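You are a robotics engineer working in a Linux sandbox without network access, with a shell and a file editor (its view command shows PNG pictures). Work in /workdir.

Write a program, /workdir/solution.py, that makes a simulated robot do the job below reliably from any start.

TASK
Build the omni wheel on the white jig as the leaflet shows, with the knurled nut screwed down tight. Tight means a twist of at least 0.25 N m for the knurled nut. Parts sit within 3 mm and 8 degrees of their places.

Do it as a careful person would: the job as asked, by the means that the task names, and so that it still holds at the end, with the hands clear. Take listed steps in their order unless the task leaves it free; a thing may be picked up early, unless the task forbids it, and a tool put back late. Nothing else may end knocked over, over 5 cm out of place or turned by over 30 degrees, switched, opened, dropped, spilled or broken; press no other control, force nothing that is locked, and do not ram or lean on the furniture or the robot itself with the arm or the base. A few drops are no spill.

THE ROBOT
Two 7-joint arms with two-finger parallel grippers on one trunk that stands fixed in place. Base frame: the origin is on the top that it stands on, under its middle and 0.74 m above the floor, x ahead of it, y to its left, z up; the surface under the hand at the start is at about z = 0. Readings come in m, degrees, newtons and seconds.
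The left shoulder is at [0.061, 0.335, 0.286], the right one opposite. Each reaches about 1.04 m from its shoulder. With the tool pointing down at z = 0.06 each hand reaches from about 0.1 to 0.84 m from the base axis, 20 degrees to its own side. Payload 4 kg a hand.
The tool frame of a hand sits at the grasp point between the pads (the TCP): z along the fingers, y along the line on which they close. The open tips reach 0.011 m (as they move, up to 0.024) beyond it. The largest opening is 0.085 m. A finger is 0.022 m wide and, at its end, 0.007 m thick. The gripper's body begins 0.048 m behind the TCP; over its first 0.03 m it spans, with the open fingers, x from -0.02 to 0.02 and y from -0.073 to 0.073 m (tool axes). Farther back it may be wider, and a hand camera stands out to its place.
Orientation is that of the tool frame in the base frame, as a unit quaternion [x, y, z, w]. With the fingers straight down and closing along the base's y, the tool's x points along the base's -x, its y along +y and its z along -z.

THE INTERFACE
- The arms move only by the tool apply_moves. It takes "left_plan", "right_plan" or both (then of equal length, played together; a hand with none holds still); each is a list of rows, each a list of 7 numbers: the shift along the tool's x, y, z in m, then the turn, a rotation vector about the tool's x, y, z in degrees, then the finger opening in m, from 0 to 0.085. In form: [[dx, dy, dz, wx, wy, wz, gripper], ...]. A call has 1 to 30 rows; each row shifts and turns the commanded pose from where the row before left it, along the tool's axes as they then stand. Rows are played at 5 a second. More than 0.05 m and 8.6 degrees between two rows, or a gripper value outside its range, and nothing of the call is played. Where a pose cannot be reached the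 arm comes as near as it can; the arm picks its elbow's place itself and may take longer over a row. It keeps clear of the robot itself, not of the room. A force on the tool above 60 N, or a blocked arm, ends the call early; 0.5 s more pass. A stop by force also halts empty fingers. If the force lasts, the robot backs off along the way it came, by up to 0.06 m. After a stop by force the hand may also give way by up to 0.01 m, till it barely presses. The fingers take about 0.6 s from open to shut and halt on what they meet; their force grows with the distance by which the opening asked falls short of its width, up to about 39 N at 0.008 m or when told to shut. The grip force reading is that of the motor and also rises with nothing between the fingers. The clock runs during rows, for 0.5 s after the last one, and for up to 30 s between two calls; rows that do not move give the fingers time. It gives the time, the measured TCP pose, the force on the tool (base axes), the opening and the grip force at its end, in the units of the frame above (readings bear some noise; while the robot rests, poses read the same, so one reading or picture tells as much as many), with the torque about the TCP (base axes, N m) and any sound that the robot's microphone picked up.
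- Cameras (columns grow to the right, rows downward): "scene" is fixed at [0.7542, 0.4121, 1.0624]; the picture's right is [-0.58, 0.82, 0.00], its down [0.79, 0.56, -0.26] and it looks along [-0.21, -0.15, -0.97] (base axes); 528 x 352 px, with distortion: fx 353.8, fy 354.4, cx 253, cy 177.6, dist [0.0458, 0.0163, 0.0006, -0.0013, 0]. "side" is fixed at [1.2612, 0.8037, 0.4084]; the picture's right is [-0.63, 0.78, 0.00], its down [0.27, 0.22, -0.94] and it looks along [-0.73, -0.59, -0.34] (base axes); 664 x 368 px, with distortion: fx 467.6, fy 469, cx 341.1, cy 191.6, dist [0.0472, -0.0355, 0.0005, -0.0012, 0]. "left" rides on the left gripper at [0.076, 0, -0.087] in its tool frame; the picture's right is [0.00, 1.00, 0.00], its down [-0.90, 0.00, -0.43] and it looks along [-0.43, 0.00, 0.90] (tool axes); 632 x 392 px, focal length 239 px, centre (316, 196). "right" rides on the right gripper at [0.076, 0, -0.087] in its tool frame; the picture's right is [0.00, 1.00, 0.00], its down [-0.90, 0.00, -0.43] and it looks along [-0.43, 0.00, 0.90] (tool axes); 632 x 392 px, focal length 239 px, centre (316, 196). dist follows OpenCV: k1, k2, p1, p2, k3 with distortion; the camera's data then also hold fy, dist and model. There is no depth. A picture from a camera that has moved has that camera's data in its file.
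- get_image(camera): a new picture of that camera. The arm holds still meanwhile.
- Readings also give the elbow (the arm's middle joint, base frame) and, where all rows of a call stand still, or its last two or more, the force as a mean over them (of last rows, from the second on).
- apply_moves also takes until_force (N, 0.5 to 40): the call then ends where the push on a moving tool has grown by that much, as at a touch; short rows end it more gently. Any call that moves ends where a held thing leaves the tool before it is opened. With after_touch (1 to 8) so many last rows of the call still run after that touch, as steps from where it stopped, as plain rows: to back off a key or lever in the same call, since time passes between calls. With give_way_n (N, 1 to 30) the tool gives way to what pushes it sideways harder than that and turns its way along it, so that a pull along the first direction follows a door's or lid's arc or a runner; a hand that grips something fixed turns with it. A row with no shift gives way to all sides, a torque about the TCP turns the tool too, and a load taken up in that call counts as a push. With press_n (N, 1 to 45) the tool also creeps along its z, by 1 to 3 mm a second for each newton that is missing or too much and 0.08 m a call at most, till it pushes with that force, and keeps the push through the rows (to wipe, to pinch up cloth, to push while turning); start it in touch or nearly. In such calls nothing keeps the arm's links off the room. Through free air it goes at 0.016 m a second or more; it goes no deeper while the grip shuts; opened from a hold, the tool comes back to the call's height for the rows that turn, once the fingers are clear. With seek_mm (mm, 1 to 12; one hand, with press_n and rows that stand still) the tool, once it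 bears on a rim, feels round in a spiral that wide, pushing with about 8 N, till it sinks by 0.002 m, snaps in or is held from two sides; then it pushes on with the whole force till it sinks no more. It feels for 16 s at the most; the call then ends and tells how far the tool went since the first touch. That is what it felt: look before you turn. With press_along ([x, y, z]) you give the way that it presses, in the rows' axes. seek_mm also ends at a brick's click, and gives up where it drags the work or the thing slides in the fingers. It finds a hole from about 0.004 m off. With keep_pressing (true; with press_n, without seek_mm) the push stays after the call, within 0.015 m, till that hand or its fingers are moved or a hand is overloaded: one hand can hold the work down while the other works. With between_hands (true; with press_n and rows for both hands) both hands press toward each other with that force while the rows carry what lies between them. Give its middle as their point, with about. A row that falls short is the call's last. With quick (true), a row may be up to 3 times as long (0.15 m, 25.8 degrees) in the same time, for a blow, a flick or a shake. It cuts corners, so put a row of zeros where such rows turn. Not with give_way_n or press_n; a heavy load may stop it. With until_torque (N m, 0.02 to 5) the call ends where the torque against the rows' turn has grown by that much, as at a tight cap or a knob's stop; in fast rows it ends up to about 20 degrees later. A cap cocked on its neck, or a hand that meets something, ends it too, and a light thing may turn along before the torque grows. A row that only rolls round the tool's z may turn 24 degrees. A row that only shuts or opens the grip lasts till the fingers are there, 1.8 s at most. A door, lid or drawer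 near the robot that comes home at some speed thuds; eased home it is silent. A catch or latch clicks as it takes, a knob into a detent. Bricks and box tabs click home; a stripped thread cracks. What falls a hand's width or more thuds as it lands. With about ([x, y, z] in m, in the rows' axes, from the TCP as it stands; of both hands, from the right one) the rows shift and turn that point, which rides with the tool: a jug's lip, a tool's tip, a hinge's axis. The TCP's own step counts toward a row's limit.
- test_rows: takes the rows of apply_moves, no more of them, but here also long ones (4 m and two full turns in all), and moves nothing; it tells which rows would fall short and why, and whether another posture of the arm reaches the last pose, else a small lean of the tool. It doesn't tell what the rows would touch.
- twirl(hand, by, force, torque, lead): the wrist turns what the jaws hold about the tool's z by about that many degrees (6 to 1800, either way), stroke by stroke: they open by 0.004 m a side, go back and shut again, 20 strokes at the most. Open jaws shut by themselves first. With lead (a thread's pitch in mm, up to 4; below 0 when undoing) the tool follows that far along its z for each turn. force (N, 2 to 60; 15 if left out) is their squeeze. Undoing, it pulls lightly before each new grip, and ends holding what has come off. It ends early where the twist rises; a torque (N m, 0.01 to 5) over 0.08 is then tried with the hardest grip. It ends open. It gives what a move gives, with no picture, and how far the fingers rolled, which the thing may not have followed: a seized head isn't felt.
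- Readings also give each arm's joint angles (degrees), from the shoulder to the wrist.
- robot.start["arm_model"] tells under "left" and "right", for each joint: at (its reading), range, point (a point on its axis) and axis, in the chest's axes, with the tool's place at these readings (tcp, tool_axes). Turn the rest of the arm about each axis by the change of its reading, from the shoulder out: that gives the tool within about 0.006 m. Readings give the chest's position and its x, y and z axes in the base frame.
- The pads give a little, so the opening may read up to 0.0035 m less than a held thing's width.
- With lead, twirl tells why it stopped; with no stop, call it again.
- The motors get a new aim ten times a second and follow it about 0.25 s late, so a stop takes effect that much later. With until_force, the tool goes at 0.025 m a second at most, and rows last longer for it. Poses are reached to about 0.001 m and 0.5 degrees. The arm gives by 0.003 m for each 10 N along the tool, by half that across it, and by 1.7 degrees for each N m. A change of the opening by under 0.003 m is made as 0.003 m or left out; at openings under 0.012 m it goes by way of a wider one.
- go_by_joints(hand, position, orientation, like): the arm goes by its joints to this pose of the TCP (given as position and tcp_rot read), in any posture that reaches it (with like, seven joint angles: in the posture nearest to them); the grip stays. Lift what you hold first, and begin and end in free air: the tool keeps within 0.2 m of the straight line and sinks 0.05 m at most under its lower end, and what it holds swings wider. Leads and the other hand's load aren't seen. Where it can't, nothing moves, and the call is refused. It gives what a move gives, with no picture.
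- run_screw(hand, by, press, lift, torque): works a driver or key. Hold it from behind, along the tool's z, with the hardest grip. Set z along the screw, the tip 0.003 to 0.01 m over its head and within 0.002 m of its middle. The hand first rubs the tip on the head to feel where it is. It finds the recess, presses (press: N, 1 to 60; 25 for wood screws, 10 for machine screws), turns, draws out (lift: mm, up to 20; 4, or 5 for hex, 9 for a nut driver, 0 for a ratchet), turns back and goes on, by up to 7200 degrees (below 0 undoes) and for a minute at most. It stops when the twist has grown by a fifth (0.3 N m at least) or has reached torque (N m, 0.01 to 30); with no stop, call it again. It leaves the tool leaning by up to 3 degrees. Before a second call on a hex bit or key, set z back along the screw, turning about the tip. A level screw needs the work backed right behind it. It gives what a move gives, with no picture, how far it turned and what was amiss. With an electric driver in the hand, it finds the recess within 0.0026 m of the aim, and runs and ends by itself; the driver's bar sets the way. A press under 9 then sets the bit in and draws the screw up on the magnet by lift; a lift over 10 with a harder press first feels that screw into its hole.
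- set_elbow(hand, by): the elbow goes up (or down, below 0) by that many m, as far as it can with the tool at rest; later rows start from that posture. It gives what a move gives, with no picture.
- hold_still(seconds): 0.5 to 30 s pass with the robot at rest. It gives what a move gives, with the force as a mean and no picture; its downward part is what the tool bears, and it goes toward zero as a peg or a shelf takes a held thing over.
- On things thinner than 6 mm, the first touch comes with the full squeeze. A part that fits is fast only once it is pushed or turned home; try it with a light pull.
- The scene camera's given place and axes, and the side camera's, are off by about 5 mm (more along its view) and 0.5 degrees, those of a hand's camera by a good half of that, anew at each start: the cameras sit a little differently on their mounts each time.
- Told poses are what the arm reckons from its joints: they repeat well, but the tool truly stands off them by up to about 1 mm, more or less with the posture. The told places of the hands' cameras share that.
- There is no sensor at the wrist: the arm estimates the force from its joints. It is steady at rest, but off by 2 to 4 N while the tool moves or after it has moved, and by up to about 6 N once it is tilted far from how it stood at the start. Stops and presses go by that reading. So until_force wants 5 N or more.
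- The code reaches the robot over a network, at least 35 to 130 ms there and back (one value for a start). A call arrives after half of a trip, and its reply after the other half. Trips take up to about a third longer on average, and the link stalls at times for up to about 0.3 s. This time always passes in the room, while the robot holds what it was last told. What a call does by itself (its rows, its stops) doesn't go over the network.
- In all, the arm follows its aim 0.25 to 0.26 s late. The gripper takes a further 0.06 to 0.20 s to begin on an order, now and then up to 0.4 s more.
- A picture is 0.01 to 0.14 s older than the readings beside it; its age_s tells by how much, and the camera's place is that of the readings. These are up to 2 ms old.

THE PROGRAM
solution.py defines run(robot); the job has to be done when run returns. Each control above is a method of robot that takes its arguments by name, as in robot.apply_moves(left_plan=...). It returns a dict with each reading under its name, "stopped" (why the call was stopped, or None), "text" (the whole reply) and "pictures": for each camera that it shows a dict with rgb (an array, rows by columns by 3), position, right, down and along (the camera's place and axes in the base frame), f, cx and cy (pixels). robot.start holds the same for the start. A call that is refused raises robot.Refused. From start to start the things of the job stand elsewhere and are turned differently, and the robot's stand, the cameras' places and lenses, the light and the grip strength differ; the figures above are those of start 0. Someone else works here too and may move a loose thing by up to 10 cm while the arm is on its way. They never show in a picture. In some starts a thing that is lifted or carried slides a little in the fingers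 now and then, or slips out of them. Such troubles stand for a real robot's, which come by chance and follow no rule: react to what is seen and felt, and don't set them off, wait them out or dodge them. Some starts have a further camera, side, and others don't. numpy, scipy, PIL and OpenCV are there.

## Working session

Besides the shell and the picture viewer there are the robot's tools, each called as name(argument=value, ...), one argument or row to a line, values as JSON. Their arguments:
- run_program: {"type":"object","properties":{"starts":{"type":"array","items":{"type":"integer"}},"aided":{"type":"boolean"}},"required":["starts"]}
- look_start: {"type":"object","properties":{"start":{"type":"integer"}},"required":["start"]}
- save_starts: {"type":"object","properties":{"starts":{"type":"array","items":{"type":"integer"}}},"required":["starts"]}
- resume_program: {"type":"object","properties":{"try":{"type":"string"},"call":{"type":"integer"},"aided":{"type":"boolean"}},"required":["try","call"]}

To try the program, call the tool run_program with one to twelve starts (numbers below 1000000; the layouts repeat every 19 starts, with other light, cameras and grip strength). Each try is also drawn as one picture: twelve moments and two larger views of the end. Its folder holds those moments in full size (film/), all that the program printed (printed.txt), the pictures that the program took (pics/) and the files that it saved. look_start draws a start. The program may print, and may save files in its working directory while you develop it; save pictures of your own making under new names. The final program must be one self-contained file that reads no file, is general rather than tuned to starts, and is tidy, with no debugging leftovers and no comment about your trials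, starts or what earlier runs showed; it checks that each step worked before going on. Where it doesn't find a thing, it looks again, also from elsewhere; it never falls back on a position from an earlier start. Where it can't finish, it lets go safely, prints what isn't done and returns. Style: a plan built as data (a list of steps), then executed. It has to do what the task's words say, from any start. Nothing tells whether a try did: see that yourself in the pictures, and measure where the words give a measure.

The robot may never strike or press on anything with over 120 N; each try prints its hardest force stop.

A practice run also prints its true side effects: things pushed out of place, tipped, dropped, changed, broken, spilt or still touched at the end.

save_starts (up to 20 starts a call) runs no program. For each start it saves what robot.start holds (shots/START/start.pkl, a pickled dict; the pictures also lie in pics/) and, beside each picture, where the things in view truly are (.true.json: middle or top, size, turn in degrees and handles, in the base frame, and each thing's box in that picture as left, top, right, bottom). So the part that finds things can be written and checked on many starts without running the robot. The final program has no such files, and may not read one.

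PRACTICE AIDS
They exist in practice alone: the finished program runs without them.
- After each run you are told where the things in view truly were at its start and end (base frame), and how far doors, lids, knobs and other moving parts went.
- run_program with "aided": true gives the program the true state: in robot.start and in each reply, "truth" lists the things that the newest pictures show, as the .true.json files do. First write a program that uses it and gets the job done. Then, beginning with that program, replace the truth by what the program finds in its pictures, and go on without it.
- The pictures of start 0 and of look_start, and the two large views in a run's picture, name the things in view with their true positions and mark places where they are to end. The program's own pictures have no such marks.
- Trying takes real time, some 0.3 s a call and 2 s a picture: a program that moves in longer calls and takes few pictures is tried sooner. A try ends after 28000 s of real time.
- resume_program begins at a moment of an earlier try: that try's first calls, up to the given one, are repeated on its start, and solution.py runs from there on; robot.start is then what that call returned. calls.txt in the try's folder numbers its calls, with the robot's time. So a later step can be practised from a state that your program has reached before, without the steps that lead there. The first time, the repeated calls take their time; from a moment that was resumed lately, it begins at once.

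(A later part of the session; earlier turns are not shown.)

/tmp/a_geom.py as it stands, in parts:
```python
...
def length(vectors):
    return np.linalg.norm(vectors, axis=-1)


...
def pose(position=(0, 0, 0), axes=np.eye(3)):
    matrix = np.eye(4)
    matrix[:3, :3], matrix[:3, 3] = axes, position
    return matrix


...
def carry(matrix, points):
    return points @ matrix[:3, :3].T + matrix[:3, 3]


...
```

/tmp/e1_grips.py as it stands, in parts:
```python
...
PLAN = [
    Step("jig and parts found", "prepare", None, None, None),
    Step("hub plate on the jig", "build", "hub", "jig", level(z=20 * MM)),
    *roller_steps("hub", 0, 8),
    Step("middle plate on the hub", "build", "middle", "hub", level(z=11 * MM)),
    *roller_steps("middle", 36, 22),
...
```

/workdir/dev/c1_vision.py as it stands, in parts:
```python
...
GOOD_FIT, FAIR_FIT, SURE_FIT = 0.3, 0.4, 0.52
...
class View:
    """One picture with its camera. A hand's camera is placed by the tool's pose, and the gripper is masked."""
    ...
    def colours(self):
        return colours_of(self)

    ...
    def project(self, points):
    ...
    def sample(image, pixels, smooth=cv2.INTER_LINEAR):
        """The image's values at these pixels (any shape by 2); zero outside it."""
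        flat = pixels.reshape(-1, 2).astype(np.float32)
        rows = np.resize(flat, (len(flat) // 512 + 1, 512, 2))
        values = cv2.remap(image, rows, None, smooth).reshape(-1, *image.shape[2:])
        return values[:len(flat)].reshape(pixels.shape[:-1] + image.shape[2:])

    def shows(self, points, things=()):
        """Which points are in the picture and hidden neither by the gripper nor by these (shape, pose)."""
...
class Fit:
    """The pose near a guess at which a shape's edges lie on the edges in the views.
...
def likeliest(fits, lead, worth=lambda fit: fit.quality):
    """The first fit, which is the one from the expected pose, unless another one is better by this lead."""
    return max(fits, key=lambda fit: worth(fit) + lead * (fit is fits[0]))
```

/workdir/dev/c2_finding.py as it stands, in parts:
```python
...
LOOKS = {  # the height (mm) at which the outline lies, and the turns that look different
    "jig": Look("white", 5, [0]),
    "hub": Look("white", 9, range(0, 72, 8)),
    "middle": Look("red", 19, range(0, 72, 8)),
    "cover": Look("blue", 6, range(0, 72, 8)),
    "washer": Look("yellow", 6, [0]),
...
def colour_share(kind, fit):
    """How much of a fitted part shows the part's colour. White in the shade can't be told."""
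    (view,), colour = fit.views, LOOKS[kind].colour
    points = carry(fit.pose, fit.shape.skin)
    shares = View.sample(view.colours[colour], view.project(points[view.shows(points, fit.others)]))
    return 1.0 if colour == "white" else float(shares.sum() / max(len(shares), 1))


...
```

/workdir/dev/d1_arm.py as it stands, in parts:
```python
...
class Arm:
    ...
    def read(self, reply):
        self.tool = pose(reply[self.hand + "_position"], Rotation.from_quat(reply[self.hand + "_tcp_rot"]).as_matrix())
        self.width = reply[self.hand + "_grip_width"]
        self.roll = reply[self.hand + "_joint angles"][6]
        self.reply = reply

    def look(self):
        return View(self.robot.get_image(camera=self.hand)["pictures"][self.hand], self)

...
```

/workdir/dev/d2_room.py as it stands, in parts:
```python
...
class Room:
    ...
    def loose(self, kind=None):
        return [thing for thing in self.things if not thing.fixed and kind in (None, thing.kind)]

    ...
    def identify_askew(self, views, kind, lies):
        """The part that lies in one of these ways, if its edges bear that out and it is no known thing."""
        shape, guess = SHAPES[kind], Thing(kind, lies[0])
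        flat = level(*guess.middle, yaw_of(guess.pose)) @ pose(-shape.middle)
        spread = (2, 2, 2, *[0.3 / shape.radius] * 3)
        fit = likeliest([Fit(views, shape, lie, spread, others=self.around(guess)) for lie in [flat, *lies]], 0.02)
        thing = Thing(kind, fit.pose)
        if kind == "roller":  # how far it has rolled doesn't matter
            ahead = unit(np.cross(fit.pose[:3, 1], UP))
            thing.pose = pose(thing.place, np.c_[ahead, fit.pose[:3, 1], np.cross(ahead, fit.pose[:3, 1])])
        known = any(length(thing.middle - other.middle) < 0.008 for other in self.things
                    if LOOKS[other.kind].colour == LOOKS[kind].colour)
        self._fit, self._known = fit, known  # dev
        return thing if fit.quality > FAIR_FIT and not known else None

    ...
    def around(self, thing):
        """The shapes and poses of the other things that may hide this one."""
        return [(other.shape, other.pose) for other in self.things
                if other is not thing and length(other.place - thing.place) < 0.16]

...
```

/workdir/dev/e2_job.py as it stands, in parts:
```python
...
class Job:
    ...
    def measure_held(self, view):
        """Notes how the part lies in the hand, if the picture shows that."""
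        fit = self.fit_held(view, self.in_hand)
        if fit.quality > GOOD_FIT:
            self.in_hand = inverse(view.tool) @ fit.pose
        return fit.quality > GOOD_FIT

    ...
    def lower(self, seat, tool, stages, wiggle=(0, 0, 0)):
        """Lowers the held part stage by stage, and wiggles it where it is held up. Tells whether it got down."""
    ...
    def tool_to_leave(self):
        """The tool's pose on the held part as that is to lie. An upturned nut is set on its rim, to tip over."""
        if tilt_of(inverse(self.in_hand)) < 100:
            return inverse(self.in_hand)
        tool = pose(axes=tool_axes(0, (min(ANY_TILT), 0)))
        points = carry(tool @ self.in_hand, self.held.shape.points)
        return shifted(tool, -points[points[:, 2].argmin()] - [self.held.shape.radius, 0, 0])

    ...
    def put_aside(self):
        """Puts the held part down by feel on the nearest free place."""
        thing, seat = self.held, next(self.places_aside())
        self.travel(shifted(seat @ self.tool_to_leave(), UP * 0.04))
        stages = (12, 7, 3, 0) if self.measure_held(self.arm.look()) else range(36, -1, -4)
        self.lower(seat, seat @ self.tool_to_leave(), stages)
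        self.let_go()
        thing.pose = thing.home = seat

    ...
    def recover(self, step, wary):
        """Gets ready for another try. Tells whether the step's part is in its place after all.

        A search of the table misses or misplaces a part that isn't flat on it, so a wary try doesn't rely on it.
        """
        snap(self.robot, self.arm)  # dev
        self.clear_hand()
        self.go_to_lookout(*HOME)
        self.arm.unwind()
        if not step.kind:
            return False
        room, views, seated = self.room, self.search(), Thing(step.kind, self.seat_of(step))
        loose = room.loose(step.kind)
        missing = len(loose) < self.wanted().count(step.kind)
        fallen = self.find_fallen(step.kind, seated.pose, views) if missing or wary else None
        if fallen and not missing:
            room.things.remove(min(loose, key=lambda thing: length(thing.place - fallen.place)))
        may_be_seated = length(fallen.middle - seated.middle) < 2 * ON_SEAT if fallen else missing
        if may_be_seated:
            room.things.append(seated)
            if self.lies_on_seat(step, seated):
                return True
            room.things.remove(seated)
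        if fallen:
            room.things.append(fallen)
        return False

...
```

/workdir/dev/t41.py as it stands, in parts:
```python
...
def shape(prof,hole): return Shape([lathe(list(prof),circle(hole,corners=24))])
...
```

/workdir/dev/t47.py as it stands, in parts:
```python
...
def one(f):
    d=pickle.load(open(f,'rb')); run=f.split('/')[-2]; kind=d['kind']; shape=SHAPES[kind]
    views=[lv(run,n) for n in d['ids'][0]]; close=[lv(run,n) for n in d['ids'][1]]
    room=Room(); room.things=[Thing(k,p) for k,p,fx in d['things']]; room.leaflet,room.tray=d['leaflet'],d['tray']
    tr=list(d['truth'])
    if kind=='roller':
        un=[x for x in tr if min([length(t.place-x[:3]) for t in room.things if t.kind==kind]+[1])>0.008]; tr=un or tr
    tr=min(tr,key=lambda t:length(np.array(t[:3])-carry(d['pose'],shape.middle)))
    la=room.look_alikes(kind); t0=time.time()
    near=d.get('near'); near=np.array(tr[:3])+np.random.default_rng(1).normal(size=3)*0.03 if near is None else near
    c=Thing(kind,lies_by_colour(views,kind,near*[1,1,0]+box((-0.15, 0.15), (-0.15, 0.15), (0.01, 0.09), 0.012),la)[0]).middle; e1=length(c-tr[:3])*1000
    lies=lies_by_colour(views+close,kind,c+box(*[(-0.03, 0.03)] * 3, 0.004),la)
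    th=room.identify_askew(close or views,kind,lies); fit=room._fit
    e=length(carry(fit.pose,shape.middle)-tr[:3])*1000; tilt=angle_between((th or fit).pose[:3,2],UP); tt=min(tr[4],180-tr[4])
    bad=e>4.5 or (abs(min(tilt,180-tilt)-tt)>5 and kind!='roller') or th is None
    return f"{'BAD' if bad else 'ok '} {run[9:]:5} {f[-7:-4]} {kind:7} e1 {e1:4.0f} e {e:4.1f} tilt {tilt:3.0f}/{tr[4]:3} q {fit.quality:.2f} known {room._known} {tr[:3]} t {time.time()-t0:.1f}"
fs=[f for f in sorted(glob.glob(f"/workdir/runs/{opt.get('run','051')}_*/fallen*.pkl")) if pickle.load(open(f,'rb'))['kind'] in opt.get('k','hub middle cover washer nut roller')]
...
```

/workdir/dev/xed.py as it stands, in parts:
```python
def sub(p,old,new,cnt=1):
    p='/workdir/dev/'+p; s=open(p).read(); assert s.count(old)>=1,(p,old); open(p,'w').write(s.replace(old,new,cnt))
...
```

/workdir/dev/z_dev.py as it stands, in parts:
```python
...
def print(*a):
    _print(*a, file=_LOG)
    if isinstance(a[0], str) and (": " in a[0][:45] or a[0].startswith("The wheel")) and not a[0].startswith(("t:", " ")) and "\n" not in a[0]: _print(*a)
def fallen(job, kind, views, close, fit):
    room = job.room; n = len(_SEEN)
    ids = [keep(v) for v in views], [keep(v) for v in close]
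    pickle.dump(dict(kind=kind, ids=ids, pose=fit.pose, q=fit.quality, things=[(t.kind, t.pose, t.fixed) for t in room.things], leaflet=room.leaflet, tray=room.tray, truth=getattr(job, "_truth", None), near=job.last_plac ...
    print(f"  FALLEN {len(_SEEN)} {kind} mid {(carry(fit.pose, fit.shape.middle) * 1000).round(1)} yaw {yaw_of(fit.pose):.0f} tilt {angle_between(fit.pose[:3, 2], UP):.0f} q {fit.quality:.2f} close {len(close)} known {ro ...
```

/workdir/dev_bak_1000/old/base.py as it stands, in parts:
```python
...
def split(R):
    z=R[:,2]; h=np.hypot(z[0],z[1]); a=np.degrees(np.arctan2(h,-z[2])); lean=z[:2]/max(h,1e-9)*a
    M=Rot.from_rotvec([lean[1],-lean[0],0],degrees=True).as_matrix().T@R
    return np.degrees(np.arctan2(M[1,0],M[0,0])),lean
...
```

```bash
cd /workdir/dev; cat xed.py; cat > /tmp/e.py <<'E'
from xed import *
sub('c2_finding.py','''    (view,), colour = fit.views, LOOKS[kind].colour
    points = carry(fit.pose, fit.shape.skin)
    shares = View.sample(view.colours[colour], view.project(points[view.shows(points, fit.others)]))
''','''    colour, points = LOOKS[kind].colour, carry(fit.pose, fit.shape.skin)
    shares = np.concatenate([View.sample(view.colours[colour], view.project(points[view.shows(points, fit.others)]))
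                             for view in fit.views])
''')
sub('d2_room.py','''        """The part that lies in one of these ways, if its edges bear that out and it is no known thing."""
''','''        """The part that lies in one of these ways, if its edges and colour bear that out and it is no known thing."""
        def worth(fit):
            return fit.quality * (colour_share(kind, fit) > 0.4)

''')
sub('d2_room.py','''        spread = (2, 2, 2, *[0.3 / shape.radius] * 3)
        fit = likeliest([Fit(views, shape, lie, spread, others=self.around(guess)) for lie in [flat, *lies]], 0.02)
''','''        spread, others = (2, 2, 2, *[0.3 / shape.radius] * 3), self.around(guess)
        fit = likeliest([Fit(views, shape, lie, spread, others=others) for lie in [flat, *lies]], 0.02, worth)
''')
sub('d2_room.py','return thing if fit.quality > FAIR_FIT and not known else None','return thing if worth(fit) > FAIR_FIT and not known else None')
E
PYTHONPATH=. python3 /tmp/e.py; cd ..; sed -i 's/ q {fit.quality:.2f} known/ q {fit.quality:.2f} col {colour_share(kind,fit):.2f} known/' dev/t47.py
python3 - <<'E'
import re
s=open('/workdir/dev/t47.py').read()
s=s.replace("    th=room.identify_askew(close or views,kind,lies)","""    st=[x for x in PLAN if x.kind==kind][0]; b=[t for t in room.things if t.kind==st.base]
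    if b and kind!='roller': lies=lies+[b[0].pose@st.seat]
    th=room.identify_askew(close or views,kind,lies)""")
open('/workdir/dev/t47.py','w').write(s)
E
ls runs/057_*/fallen*.pkl | wc -l; time python3 dev/t47.py run=057 v=1
```

```text
def sub(p,old,new,cnt=1):
    p='/workdir/dev/'+p; s=open(p).read(); assert s.count(old)>=1,(p,old); open(p,'w').write(s.replace(old,new,cnt))
def between(p,a,b,new):
    p='/workdir/dev/'+p; s=open(p).read(); i=s.index(a); j=s.index(b,i) if b else len(s); open(p,'w').write(s[:i]+new+s[j:])
71
BAD 1011  021 hub     e1    3 e  9.8 tilt  11/ 12 q 0.31 col 1.00 known False (0.504, 0.262, 0.042) t 12.2
BAD 1011  031 hub     e1    8 e  2.7 tilt   0/  0 q 0.73 col 1.00 known True (0.535, 0.313, 0.031) t 9.6
ok  1011  054 roller  e1   10 e  1.5 tilt   6/ 83 q 0.56 col 0.95 known False (0.543, 0.237, 0.02) t 4.1
ok  104   027 hub     e1    4 e  1.6 tilt  16/ 16 q 0.73 col 1.00 known False (0.534, 0.257, 0.046) t 9.8
ok  104   058 middle  e1    2 e  0.7 tilt  21/ 22 q 0.73 col 1.00 known False (0.541, 0.118, 0.033) t 16.8
ok  104   072 middle  e1    1 e  1.1 tilt  24/ 24 q 0.72 col 0.99 known False (0.492, 0.296, 0.035) t 17.5
ok  104   106 cover   e1    3 e  2.5 tilt  33/ 33 q 0.72 col 0.99 known False (0.596, 0.235, 0.038) t 15.0
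ok  104   120 cover   e1    2 e  2.0 tilt   1/  0 q 0.78 col 0.93 known False (0.532, 0.185, 0.068) t 14.7
ok  104   135 washer  e1    2 e  0.8 tilt   0/  0 q 0.83 col 0.98 known False (0.492, 0.234, 0.068) t 8.2
ok  104   147 washer  e1    1 e  0.2 tilt   1/  1 q 0.83 col 0.98 known False (0.468, 0.223, 0.068) t 7.6
ok  104   170 nut     e1    4 e  0.3 tilt   1/  0 q 0.68 col 0.92 known False (0.539, 0.173, 0.071) t 8.2
ok  12    025 hub     e1    5 e  4.0 tilt  16/ 16 q 0.64 col 1.00 known False (0.608, 0.241, 0.046) t 10.2
ok  12    039 hub     e1    4 e  3.7 tilt  20/ 20 q 0.61 col 1.00 known False (0.59, 0.233, 0.049) t 9.8
ok  12    078 middle  e1    2 e  3.0 tilt  21/ 21 q 0.61 col 0.99 known False (0.496, 0.132, 0.032) t 17.5
ok  12    116 cover   e1    3 e  3.4 tilt  42/ 42 q 0.66 col 0.98 known False (0.49, 0.145, 0.042) t 13.8
ok  12    135 washer  e1    2 e  3.4 tilt   0/  0 q 0.81 col 0.99 known False (0.573, 0.223, 0.068) t 7.1
BAD 12    142 washer  e1    1 e  3.3 tilt   0/  0 q 0.77 col 1.00 known True (0.608, 0.268, 0.004) t 5.9
ok  12    160 nut     e1    2 e  2.8 tilt   8/  8 q 0.65 col 0.93 known False (0.534, 0.231, 0.073) t 8.3
BAD 12    168 nut     e1  192 e 181.9 tilt  29/180 q 0.43 col 0.98 known True (0.573, 0.376, 0.007) t 6.7
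ok  2     021 hub     e1    4 e  2.0 tilt  23/ 23 q 0.64 col 1.00 known False (0.472, 0.187, 0.052) t 12.3
ok  2     035 hub     e1    3 e  2.2 tilt  16/ 16 q 0.69 col 1.00 known False (0.462, 0.157, 0.046) t 13.4
ok  2     074 middle  e1    1 e  0.9 tilt  25/ 25 q 0.63 col 0.99 known False (0.443, 0.152, 0.038) t 17.8
ok  2     114 cover   e1    3 e  2.2 tilt   1/  0 q 0.72 col 0.93 known False (0.507, 0.203, 0.067) t 15.2
BAD 2     121 cover   e1    4 e  2.4 tilt   0/  0 q 0.73 col 0.96 known True (0.543, 0.318, 0.004) t 10.8
ok  2     142 washer  e1    2 e  0.4 tilt   1/  1 q 0.80 col 0.99 known False (0.523, 0.16, 0.068) t 6.2
ok  2     164 nut     e1    3 e  0.5 tilt   8/  8 q 0.65 col 0.93 known False (0.47, 0.208, 0.073) t 8.1
BAD 2     172 nut     e1  102 e 97.3 tilt  30/  0 q 0.41 col 0.97 known True (0.458, 0.261, 0.007) t 6.8
BAD 2     191 nut     e1  121 e 117.7 tilt  58/  0 q 0.40 col 0.92 known False (0.476, 0.085, 0.007) t 6.6
BAD 2     208 nut     e1  121 e 125.6 tilt  10/  0 q 0.37 col 0.93 known False (0.475, 0.085, 0.007) t 7.2
ok  2     228 nut     e1    3 e  0.7 tilt   2/  2 q 0.66 col 0.93 known False (0.506, 0.257, 0.071) t 8.3
ok  3     023 hub     e1    3 e  1.5 tilt  11/ 11 q 0.61 col 1.00 known False (0.434, -0.189, 0.042) t 10.6
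ok  3     037 hub     e1    3 e  1.4 tilt  17/ 16 q 0.62 col 1.00 known False (0.444, -0.167, 0.047) t 11.4
BAD 3     057 roller  e1    6 e  1.4 tilt   2/ 92 q 0.72 col 1.00 known True (0.515, -0.112, 0.012) t 4.3
ok  3     083 middle  e1    3 e  0.6 tilt  22/ 22 q 0.66 col 1.00 known False (0.427, -0.132, 0.033) t 16.7
ok  3     121 cover   e1    2 e  1.7 tilt  31/ 31 q 0.67 col 0.99 known False (0.401, -0.253, 0.034) t 15.2
ok  3     135 cover   e1    1 e  1.8 tilt  34/ 33 q 0.64 col 1.00 known False (0.389, -0.208, 0.035) t 14.8
ok  3     146 cover   e1    3 e  1.6 tilt  34/ 33 q 0.64 col 1.00 known False (0.389, -0.208, 0.035) t 14.2
ok  3     157 cover   e1    2 e  1.6 tilt  33/ 33 q 0.64 col 1.00 known False (0.389, -0.208, 0.035) t 15.2
ok  3     168 cover   e1    2 e  1.7 tilt  34/ 33 q 0.63 col 1.00 known False (0.389, -0.208, 0.035) t 14.6
ok  3     189 washer  e1    1 e  0.7 tilt   1/  1 q 0.85 col 0.99 known False (0.494, -0.168, 0.068) t 7.4
ok  3     207 nut     e1    2 e  0.7 tilt   2/  1 q 0.63 col 0.92 known False (0.448, -0.217, 0.071) t 9.0
ok  3     220 nut     e1    2 e  0.5 tilt   7/  7 q 0.64 col 0.95 known False (0.476, -0.234, 0.073) t 9.7
ok  408   023 hub     e1    5 e  2.3 tilt  12/ 12 q 0.65 col 1.00 known False (0.532, 0.255, 0.042) t 10.3
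ok  408   037 hub     e1    5 e  2.2 tilt   0/  0 q 0.66 col 1.00 known False (0.505, 0.2, 0.051) t 11.7
ok  408   065 middle  e1    2 e  0.5 tilt  24/ 24 q 0.56 col 0.99 known False (0.563, 0.129, 0.034) t 18.0
ok  408   079 middle  e1    0 e  0.5 tilt  23/ 23 q 0.59 col 0.99 known False (0.549, 0.277, 0.034) t 18.0
ok  408   113 cover   e1    2 e  2.9 tilt  47/ 47 q 0.65 col 0.99 known False (0.432, 0.168, 0.043) t 14.9
ok  408   127 cover   e1    2 e  2.5 tilt  44/ 44 q 0.68 col 0.98 known False (0.438, 0.255, 0.041) t 15.8
BAD 408   143 washer  e1    2 e  0.5 tilt   1/  0 q 0.81 col 1.00 known True (0.678, 0.095, 0.004) t 4.2
ok  408   165 nut     e1    3 e  0.8 tilt  19/ 17 q 0.57 col 0.93 known False (0.471, 0.208, 0.075) t 8.7
ok  7     023 hub     e1    2 e  1.8 tilt  17/ 17 q 0.69 col 1.00 known False (0.463, -0.25, 0.047) t 10.8
ok  7     037 hub     e1    3 e  1.1 tilt  18/ 18 q 0.67 col 1.00 known False (0.452, -0.235, 0.047) t 9.4
ok  7     068 middle  e1    2 e  0.3 tilt  23/ 23 q 0.71 col 1.00 known False (0.457, -0.124, 0.034) t 17.9
ok  7     115 cover   e1    1 e  1.1 tilt  37/ 37 q 0.69 col 1.00 known False (0.397, -0.188, 0.037) t 15.0
BAD 7     133 washer  e1    7 e  0.7 tilt   0/  0 q 0.86 col 1.00 known True (0.392, -0.225, 0.004) t 5.7
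ok  7     149 nut     e1    2 e  0.7 tilt   1/  0 q 0.65 col 0.93 known False (0.459, -0.22, 0.071) t 8.5
ok  7     162 nut     e1    2 e  0.8 tilt  16/ 16 q 0.61 col 0.93 known False (0.47, -0.228, 0.075) t 8.9
ok  714   021 hub     e1    4 e  2.2 tilt  27/ 26 q 0.51 col 1.00 known False (0.523, 0.221, 0.054) t 10.9
ok  714   035 hub     e1    1 e  2.3 tilt  27/ 26 q 0.53 col 1.00 known False (0.477, 0.201, 0.053) t 11.6
ok  714   063 roller  e1   10 e  1.0 tilt   7/ 90 q 0.53 col 0.99 known False (0.466, 0.174, 0.043) t 5.9
ok  714   080 middle  e1    1 e  1.2 tilt  24/ 25 q 0.57 col 0.99 known False (0.484, 0.111, 0.035) t 17.7
ok  714   094 middle  e1    2 e  1.3 tilt  27/ 27 q 0.59 col 0.98 known False (0.493, 0.286, 0.037) t 18.3
ok  714   123 roller  e1    7 e  1.1 tilt  55/144 q 0.44 col 0.91 known False (0.518, 0.233, 0.07) t 7.8
ok  714   137 roller  e1   11 e  0.8 tilt  54/143 q 0.44 col 0.90 known False (0.517, 0.234, 0.07) t 8.9
ok  714   148 roller  e1    8 e  0.8 tilt  54/143 q 0.42 col 0.91 known False (0.517, 0.234, 0.07) t 9.1
ok  714   159 roller  e1    4 e  0.7 tilt  54/143 q 0.44 col 0.91 known False (0.517, 0.234, 0.07) t 9.4
ok  714   170 roller  e1    7 e  0.8 tilt  54/143 q 0.44 col 0.91 known False (0.517, 0.234, 0.07) t 8.7
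ok  714   181 roller  e1    9 e  0.6 tilt  54/143 q 0.44 col 0.91 known False (0.517, 0.234, 0.07) t 8.2
ok  714   192 roller  e1    4 e  0.8 tilt  54/143 q 0.40 col 0.92 known False (0.517, 0.234, 0.07) t 8.2
ok  714   203 roller  e1    4 e  0.9 tilt  54/143 q 0.45 col 0.90 known False (0.517, 0.234, 0.07) t 8.9
ok  714   214 roller  e1   13 e  0.9 tilt  54/143 q 0.41 col 0.92 known False (0.517, 0.234, 0.07) t 7.9
71 cases 11 bad
real	6m33.780s
user	12m40.246s
sys	0m8.326s
```

```bash
cd /workdir; python3 - <<'E'
import glob,re,numpy as np
z=[]
for f in glob.glob('runs/0[345]*/log.txt'):
    for l in open(f):
        m=re.match(r'\s+(lower|down) (\S+) .*err \[([^\]]*)\] F \[([^\]]*)\]',l)
        if m:
            e=[float(x) for x in m[3].split()]; F=[float(x) for x in m[4].split(',')]
            if float(m[2])>0.001 and (m[1]=='down' or float(m[2])>=7): z.append((e[2],F[2],m[1]=='down',f,l))
a=np.array([x[:3] for x in z]); print(len(a), np.percentile(a[:,0],[1,50,99,99.9]))
for x in z:
    if x[0]>1.4 and x[1]<4.5: print(x[3][5:20],x[4].rstrip())
E
cd dev; cat > /tmp/e.py <<'E'
from xed import *
sub('e2_job.py','''        stages = (12, 7, 3, 0) if self.measure_held(self.arm.look()) else range(36, -1, -4)
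        self.lower(seat, seat @ self.tool_to_leave(), stages)
''','''        self.measure_held(self.arm.look())
        self.lower(seat, seat @ self.tool_to_leave(), range(36, -1, -4))
''')
sub('e2_job.py','''        if fallen and not missing:
            room.things.remove(min(loose, key=lambda thing: length(thing.place - fallen.place)))
''','''        if fallen and not missing and len(loose) == 1:
            room.things.remove(loose[0])
''')
E
PYTHONPATH=. python3 /tmp/e.py; cat final.sh
```

```text
3008 [-0.8    0.     8.693 10.2  ]
038_start601/lo     lower 9  err [0.8 0.2 1.5] F [-0.6, 0.6, 3.4] w 0.0232 g 32.4 t 98.3
038_start611/lo     lower 9  err [0.4 0.2 1.7] F [0.7, -0.1, 4.0] w 0.0228 g 26.5 t 307.0
051_start11/log     lower 15  err [0.8 0.2 1.5] F [-2.0, 0.3, -1.5] w 0.0409 g 26.9 t 1254.2
034_start507/lo     lower 9  err [0.7 0.2 1.5] F [-0.7, 0.9, 3.8] w 0.0232 g 24.3 t 142.0
030_start405/lo     lower 9  err [0.3 0.2 1.9] F [-1.0, -0.5, 4.2] w 0.0231 g 31.0 t 336.2
057_start714/lo     lower 9  err [ 0.3 -0.6  2.3] F [0.8, -0.2, 4.3] w 0.0236 g 20.0 t 933.9
051_start3/log.     lower 9  err [0.7 0.5 1.7] F [-0.7, 1.6, 2.6] w 0.0228 g 33.8 t 1290.6
038_start604/lo     lower 9  err [ 0.3 -0.6  1.5] F [0.0, -1.4, 2.7] w 0.0231 g 30.9 t 150.0
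038_start604/lo     down 0.008  err [ 1.  -0.5  2. ] F [-2.2, -1.3, -1.0] w 0.0575 g 0.0 t 402.4
051_start1011/l     lower 9  err [-0.   0.1  2.1] F [-1.7, -1.2, 4.3] w 0.0233 g 32.1 t 600.5
030_start408/lo     lower 9  err [1.1 0.2 2.1] F [-1.3, 2.0, 4.4] w 0.0237 g 23.8 t 239.5
030_start408/lo     lower 9  err [-0.   0.1  1.8] F [-1.5, 3.2, 4.2] w 0.0228 g 24.1 t 276.1
030_start408/lo     lower 9  err [ 0.6 -0.3  2.1] F [-0.2, 0.8, 2.2] w 0.0237 g 24.5 t 303.7
030_start401/lo     lower 9  err [0.4 0.2 1.7] F [-0.1, -0.5, 3.4] w 0.0237 g 32.8 t 330.3
057_start12/log     lower 9  err [0.1 0.1 1.5] F [-0.4, 0.3, 3.5] w 0.0231 g 34.5 t 721.8
034_start501/lo     lower 9  err [0.3 0.5 1.5] F [0.7, 0.1, 3.2] w 0.0238 g 40.4 t 172.3
057_start3/log.     lower 9  err [0.4 0.  1.6] F [-0.2, -0.2, 2.1] w 0.0237 g 33.5 t 891.9
038_start607/lo     down 0.008  err [ 0.9 -0.2  1.5] F [-0.1, 0.5, 0.7] w 0.0581 g 0.1 t 446.9
030_start403/lo     lower 9  err [ 1.  -0.5  2. ] F [-1.7, -1.5, 4.4] w 0.0237 g 34.8 t 262.1
038_start615/lo     lower 9  err [ 0.5 -0.1  1.8] F [-2.6, 0.2, 4.2] w 0.0237 g 38.9 t 398.8
#!/bin/sh
cd /workdir/dev; cat [a-e]*_*.py | grep -v '  # dev$' > ../solution.py; python3 -m py_compile ../solution.py
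```

```bash
cd /workdir/dev; sh final.sh; cd ..; wc solution.py; awk 'length>120' solution.py; grep -n "dev\|_fit\b\|_known\|print(\|note(\|say(\|keep(\|snap(" solution.py; python3 -m pyflakes solution.py 2>/dev/null; sed -n 1,190p solution.py; cp solution.py final_058.py; cp -r dev dev_bak_1800
```

```text
 1557  9219 77003 solution.py
1519:                print(f"{step.name}: {trouble}")
1528:                print(f"withdrawing: {trouble}")
1555:        print("Not done: " + "; ".join(step.name for step in job.to_do) + ".")
1557:        print("The wheel is built and its nut is tight.")
"""Builds the omni wheel on its jig: hub, five rollers, middle plate, five rollers, cover, washer, nut.

Every part is found in pictures, fitted with a model of its edges, gripped, measured again in the
hand over its place, lowered by feel and checked. Lengths are in m and angles in degrees, except in
the tables of shapes, which are in mm. A pose is a 4 x 4 matrix in the base frame.
"""
import contextlib
import functools
import itertools
from collections import namedtuple

import cv2
import numpy as np
from scipy.optimize import least_squares
from scipy.spatial import ConvexHull
from scipy.spatial.transform import Rotation

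MM = 0.001
UP = np.array([0.0, 0.0, 1.0])
WIDE = 0.085


class Trouble(Exception):
    """Something didn't go as planned; the step may be tried again."""


# ---------------------------------------------------------------- geometry

def turn(vector):
    return Rotation.from_rotvec(vector, degrees=True).as_matrix()


def turn_of(matrix):
    return Rotation.from_matrix(matrix).as_rotvec(degrees=True)


def heading(angle):
    return np.array([np.cos(np.radians(angle)), np.sin(np.radians(angle)), 0.0])


def bearing(vector):
    return float(np.degrees(np.arctan2(vector[1], vector[0])))


def wrap(angle, period=360.0):
    return (angle + period / 2) % period - period / 2


def length(vectors):
    return np.linalg.norm(vectors, axis=-1)


def unit(vectors):
    return vectors / np.maximum(length(vectors), 1e-12)[..., None]


def ramp(value, zero, one):
    return np.clip((value - zero) / (one - zero), 0.0, 1.0)


def pose(position=(0, 0, 0), axes=np.eye(3)):
    matrix = np.eye(4)
    matrix[:3, :3], matrix[:3, 3] = axes, position
    return matrix


def level(x=0.0, y=0.0, z=0.0, yaw=0.0):
    return pose((x, y, z), turn(UP * yaw))


def shifted(matrix, shift):
    return pose(shift) @ matrix


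def carry(matrix, points):
    return points @ matrix[:3, :3].T + matrix[:3, 3]


def inverse(matrix):
    return np.linalg.inv(matrix)


def yaw_of(matrix):
    return bearing(matrix[:3, 0])


def angle_between(a, b):
    return float(np.degrees(np.arccos(np.clip(a @ b, -1, 1))))


def alike(a, b, distance, angle):
    """Whether two poses differ by less than this distance and this angle."""
    step = inverse(a) @ b
    return length(step[:3, 3]) < distance and length(turn_of(step[:3, :3])) < angle


def box(x, y, z, step):
    """Points that fill the box with these three ranges."""
    ticks = [np.linspace(a, b, int(np.ceil(abs(b - a) / step)) + 1) for a, b in (x, y, z)]
    return np.stack(np.meshgrid(*ticks, indexing="ij"), -1).reshape(-1, 3)


# ---------------------------------------------------------------- shapes of the parts (mm)

def circle(radius, middle=(0, 0), corners=48):
    angles = np.arange(corners) * 2 * np.pi / corners
    return np.c_[np.cos(angles), np.sin(angles)] * radius + middle


def pentagon(apothem):
    return circle(apothem / np.cos(np.pi / 5), corners=5)


def star(half_pocket, first_pocket):
    """A plate's outline, from the line between the middle of a pocket and the middle of an arm."""
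    half = np.c_[half_pocket, np.zeros(len(half_pocket))]
    sector = np.r_[half[::-1] * [1, -1, 1], half]
    return np.concatenate([sector @ turn(UP * (first_pocket + 72 * k)).T for k in range(5)])[:, :2]


def prism(outline, bottom, top, hole=None):
    return [(bottom, outline), (top, outline)], hole


def lathe(profile, hole=None):
    corners = int(np.clip(4 * max(radius for _, radius in profile), 10, 60))
    return [(z, circle(radius, corners=corners)) for z, radius in profile], hole


class Shape:
    """A part's model, made of solids that are stacks of outlines: its edges and what lies inside it."""
    CELL, REACH, SPACING = 0.25, 70.0, 1.6

    def __init__(self, solids, axes=np.eye(3)):
        self.axes = axes
        size = int(2 * self.REACH / self.CELL)
        self.low, self.high = np.full((size, size), 1e3), np.full((size, size), -1e3)
        edges = []
        for levels, hole in solids:
            self._fill(levels, hole)
            edges += self._edges(levels)
            if hole is not None:
                edges += self._edges([(levels[0][0], hole[::-1]), (levels[-1][0], hole[::-1])])
        self.points, self.tangents, self.face_a, self.face_b = np.array(edges).transpose(1, 0, 2) @ axes.T
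        self.points *= MM
        self.sharp = (self.face_a * self.face_b).sum(1) < 0.8
        self.extent = np.array([self.points.min(0), self.points.max(0)])
        self.middle, self.radius = UP * self.extent[:, 2].mean(), length(self.points[:, :2]).max()
        grid = box(*(self.extent + [[1.5 * MM], [-1.5 * MM]]).T, step=np.ptp(self.extent, axis=0).max() / 20)
        inward = -MM * unit(self.face_a + self.face_b)
        self.body, self.skin = grid[self.holds(grid)], (self.points + inward)[self.holds(self.points + 8 * inward)][::3]

    def _fill(self, levels, hole):
        def area(outline):
            corners = np.round(((outline + self.REACH) / self.CELL - 0.5) * 16).astype(np.int32)
            return cv2.fillPoly(np.zeros(self.low.shape, np.uint8), [corners], 1, shift=4) > 0

        for (z0, outline0), (z1, outline1) in zip(levels, levels[1:]):
            inside = area((outline0 + outline1) / 2)
            if hole is not None:
                inside &= ~area(hole)
            self.low[inside] = np.minimum(self.low[inside], z0)
            self.high[inside] = np.maximum(self.high[inside], z1)

    def _edges(self, levels):
        """Points along the edges of a stack, each with its direction and the two faces' normals."""
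        rings = np.array([np.c_[outline, np.full(len(outline), z)] for z, outline in levels])
        onward = np.roll(rings, -1, 1)
        sides = unit(np.cross(onward[:-1] - rings[:-1], rings[1:] - rings[:-1]))
        cap = np.broadcast_to(UP, (1,) + sides.shape[1:])
        lines = [(rings, onward, np.r_[-cap, sides], np.r_[sides, cap]),
                 (rings[:-1], rings[1:], np.roll(sides, 1, 1), sides)]
        samples = []
        for group in lines:
            for start, end, face_a, face_b in zip(*(part.reshape(-1, 3) for part in group)):
                count = max(1, round(length(end - start) / self.SPACING))
                samples += [(start + (end - start) * (k + 0.5) / count, unit(end - start), face_a, face_b)
                            for k in range(count)]
        return samples

    def holds(self, points):
        """Which of these points (m, in the part's frame) lie inside the part."""
        local = points @ self.axes / MM
        cell = np.clip((local[..., :2] + self.REACH) / self.CELL, 0, len(self.low) - 1).astype(int)
        cell = cell[..., 1], cell[..., 0]
        return (self.low[cell] < local[..., 2]) & (local[..., 2] < self.high[cell])


POCKET = [(22.9, 8.85), (37.0, 17.9), (56.9, 17.9), (56.0, 24.45), (53.9, 28.7)]
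SEATED_POCKET = POCKET[:2] + [(47.5, 17.9), (47.5, 24.45), (53.6, 24.45), (53.6, 17.9)] + POCKET[2:]
```

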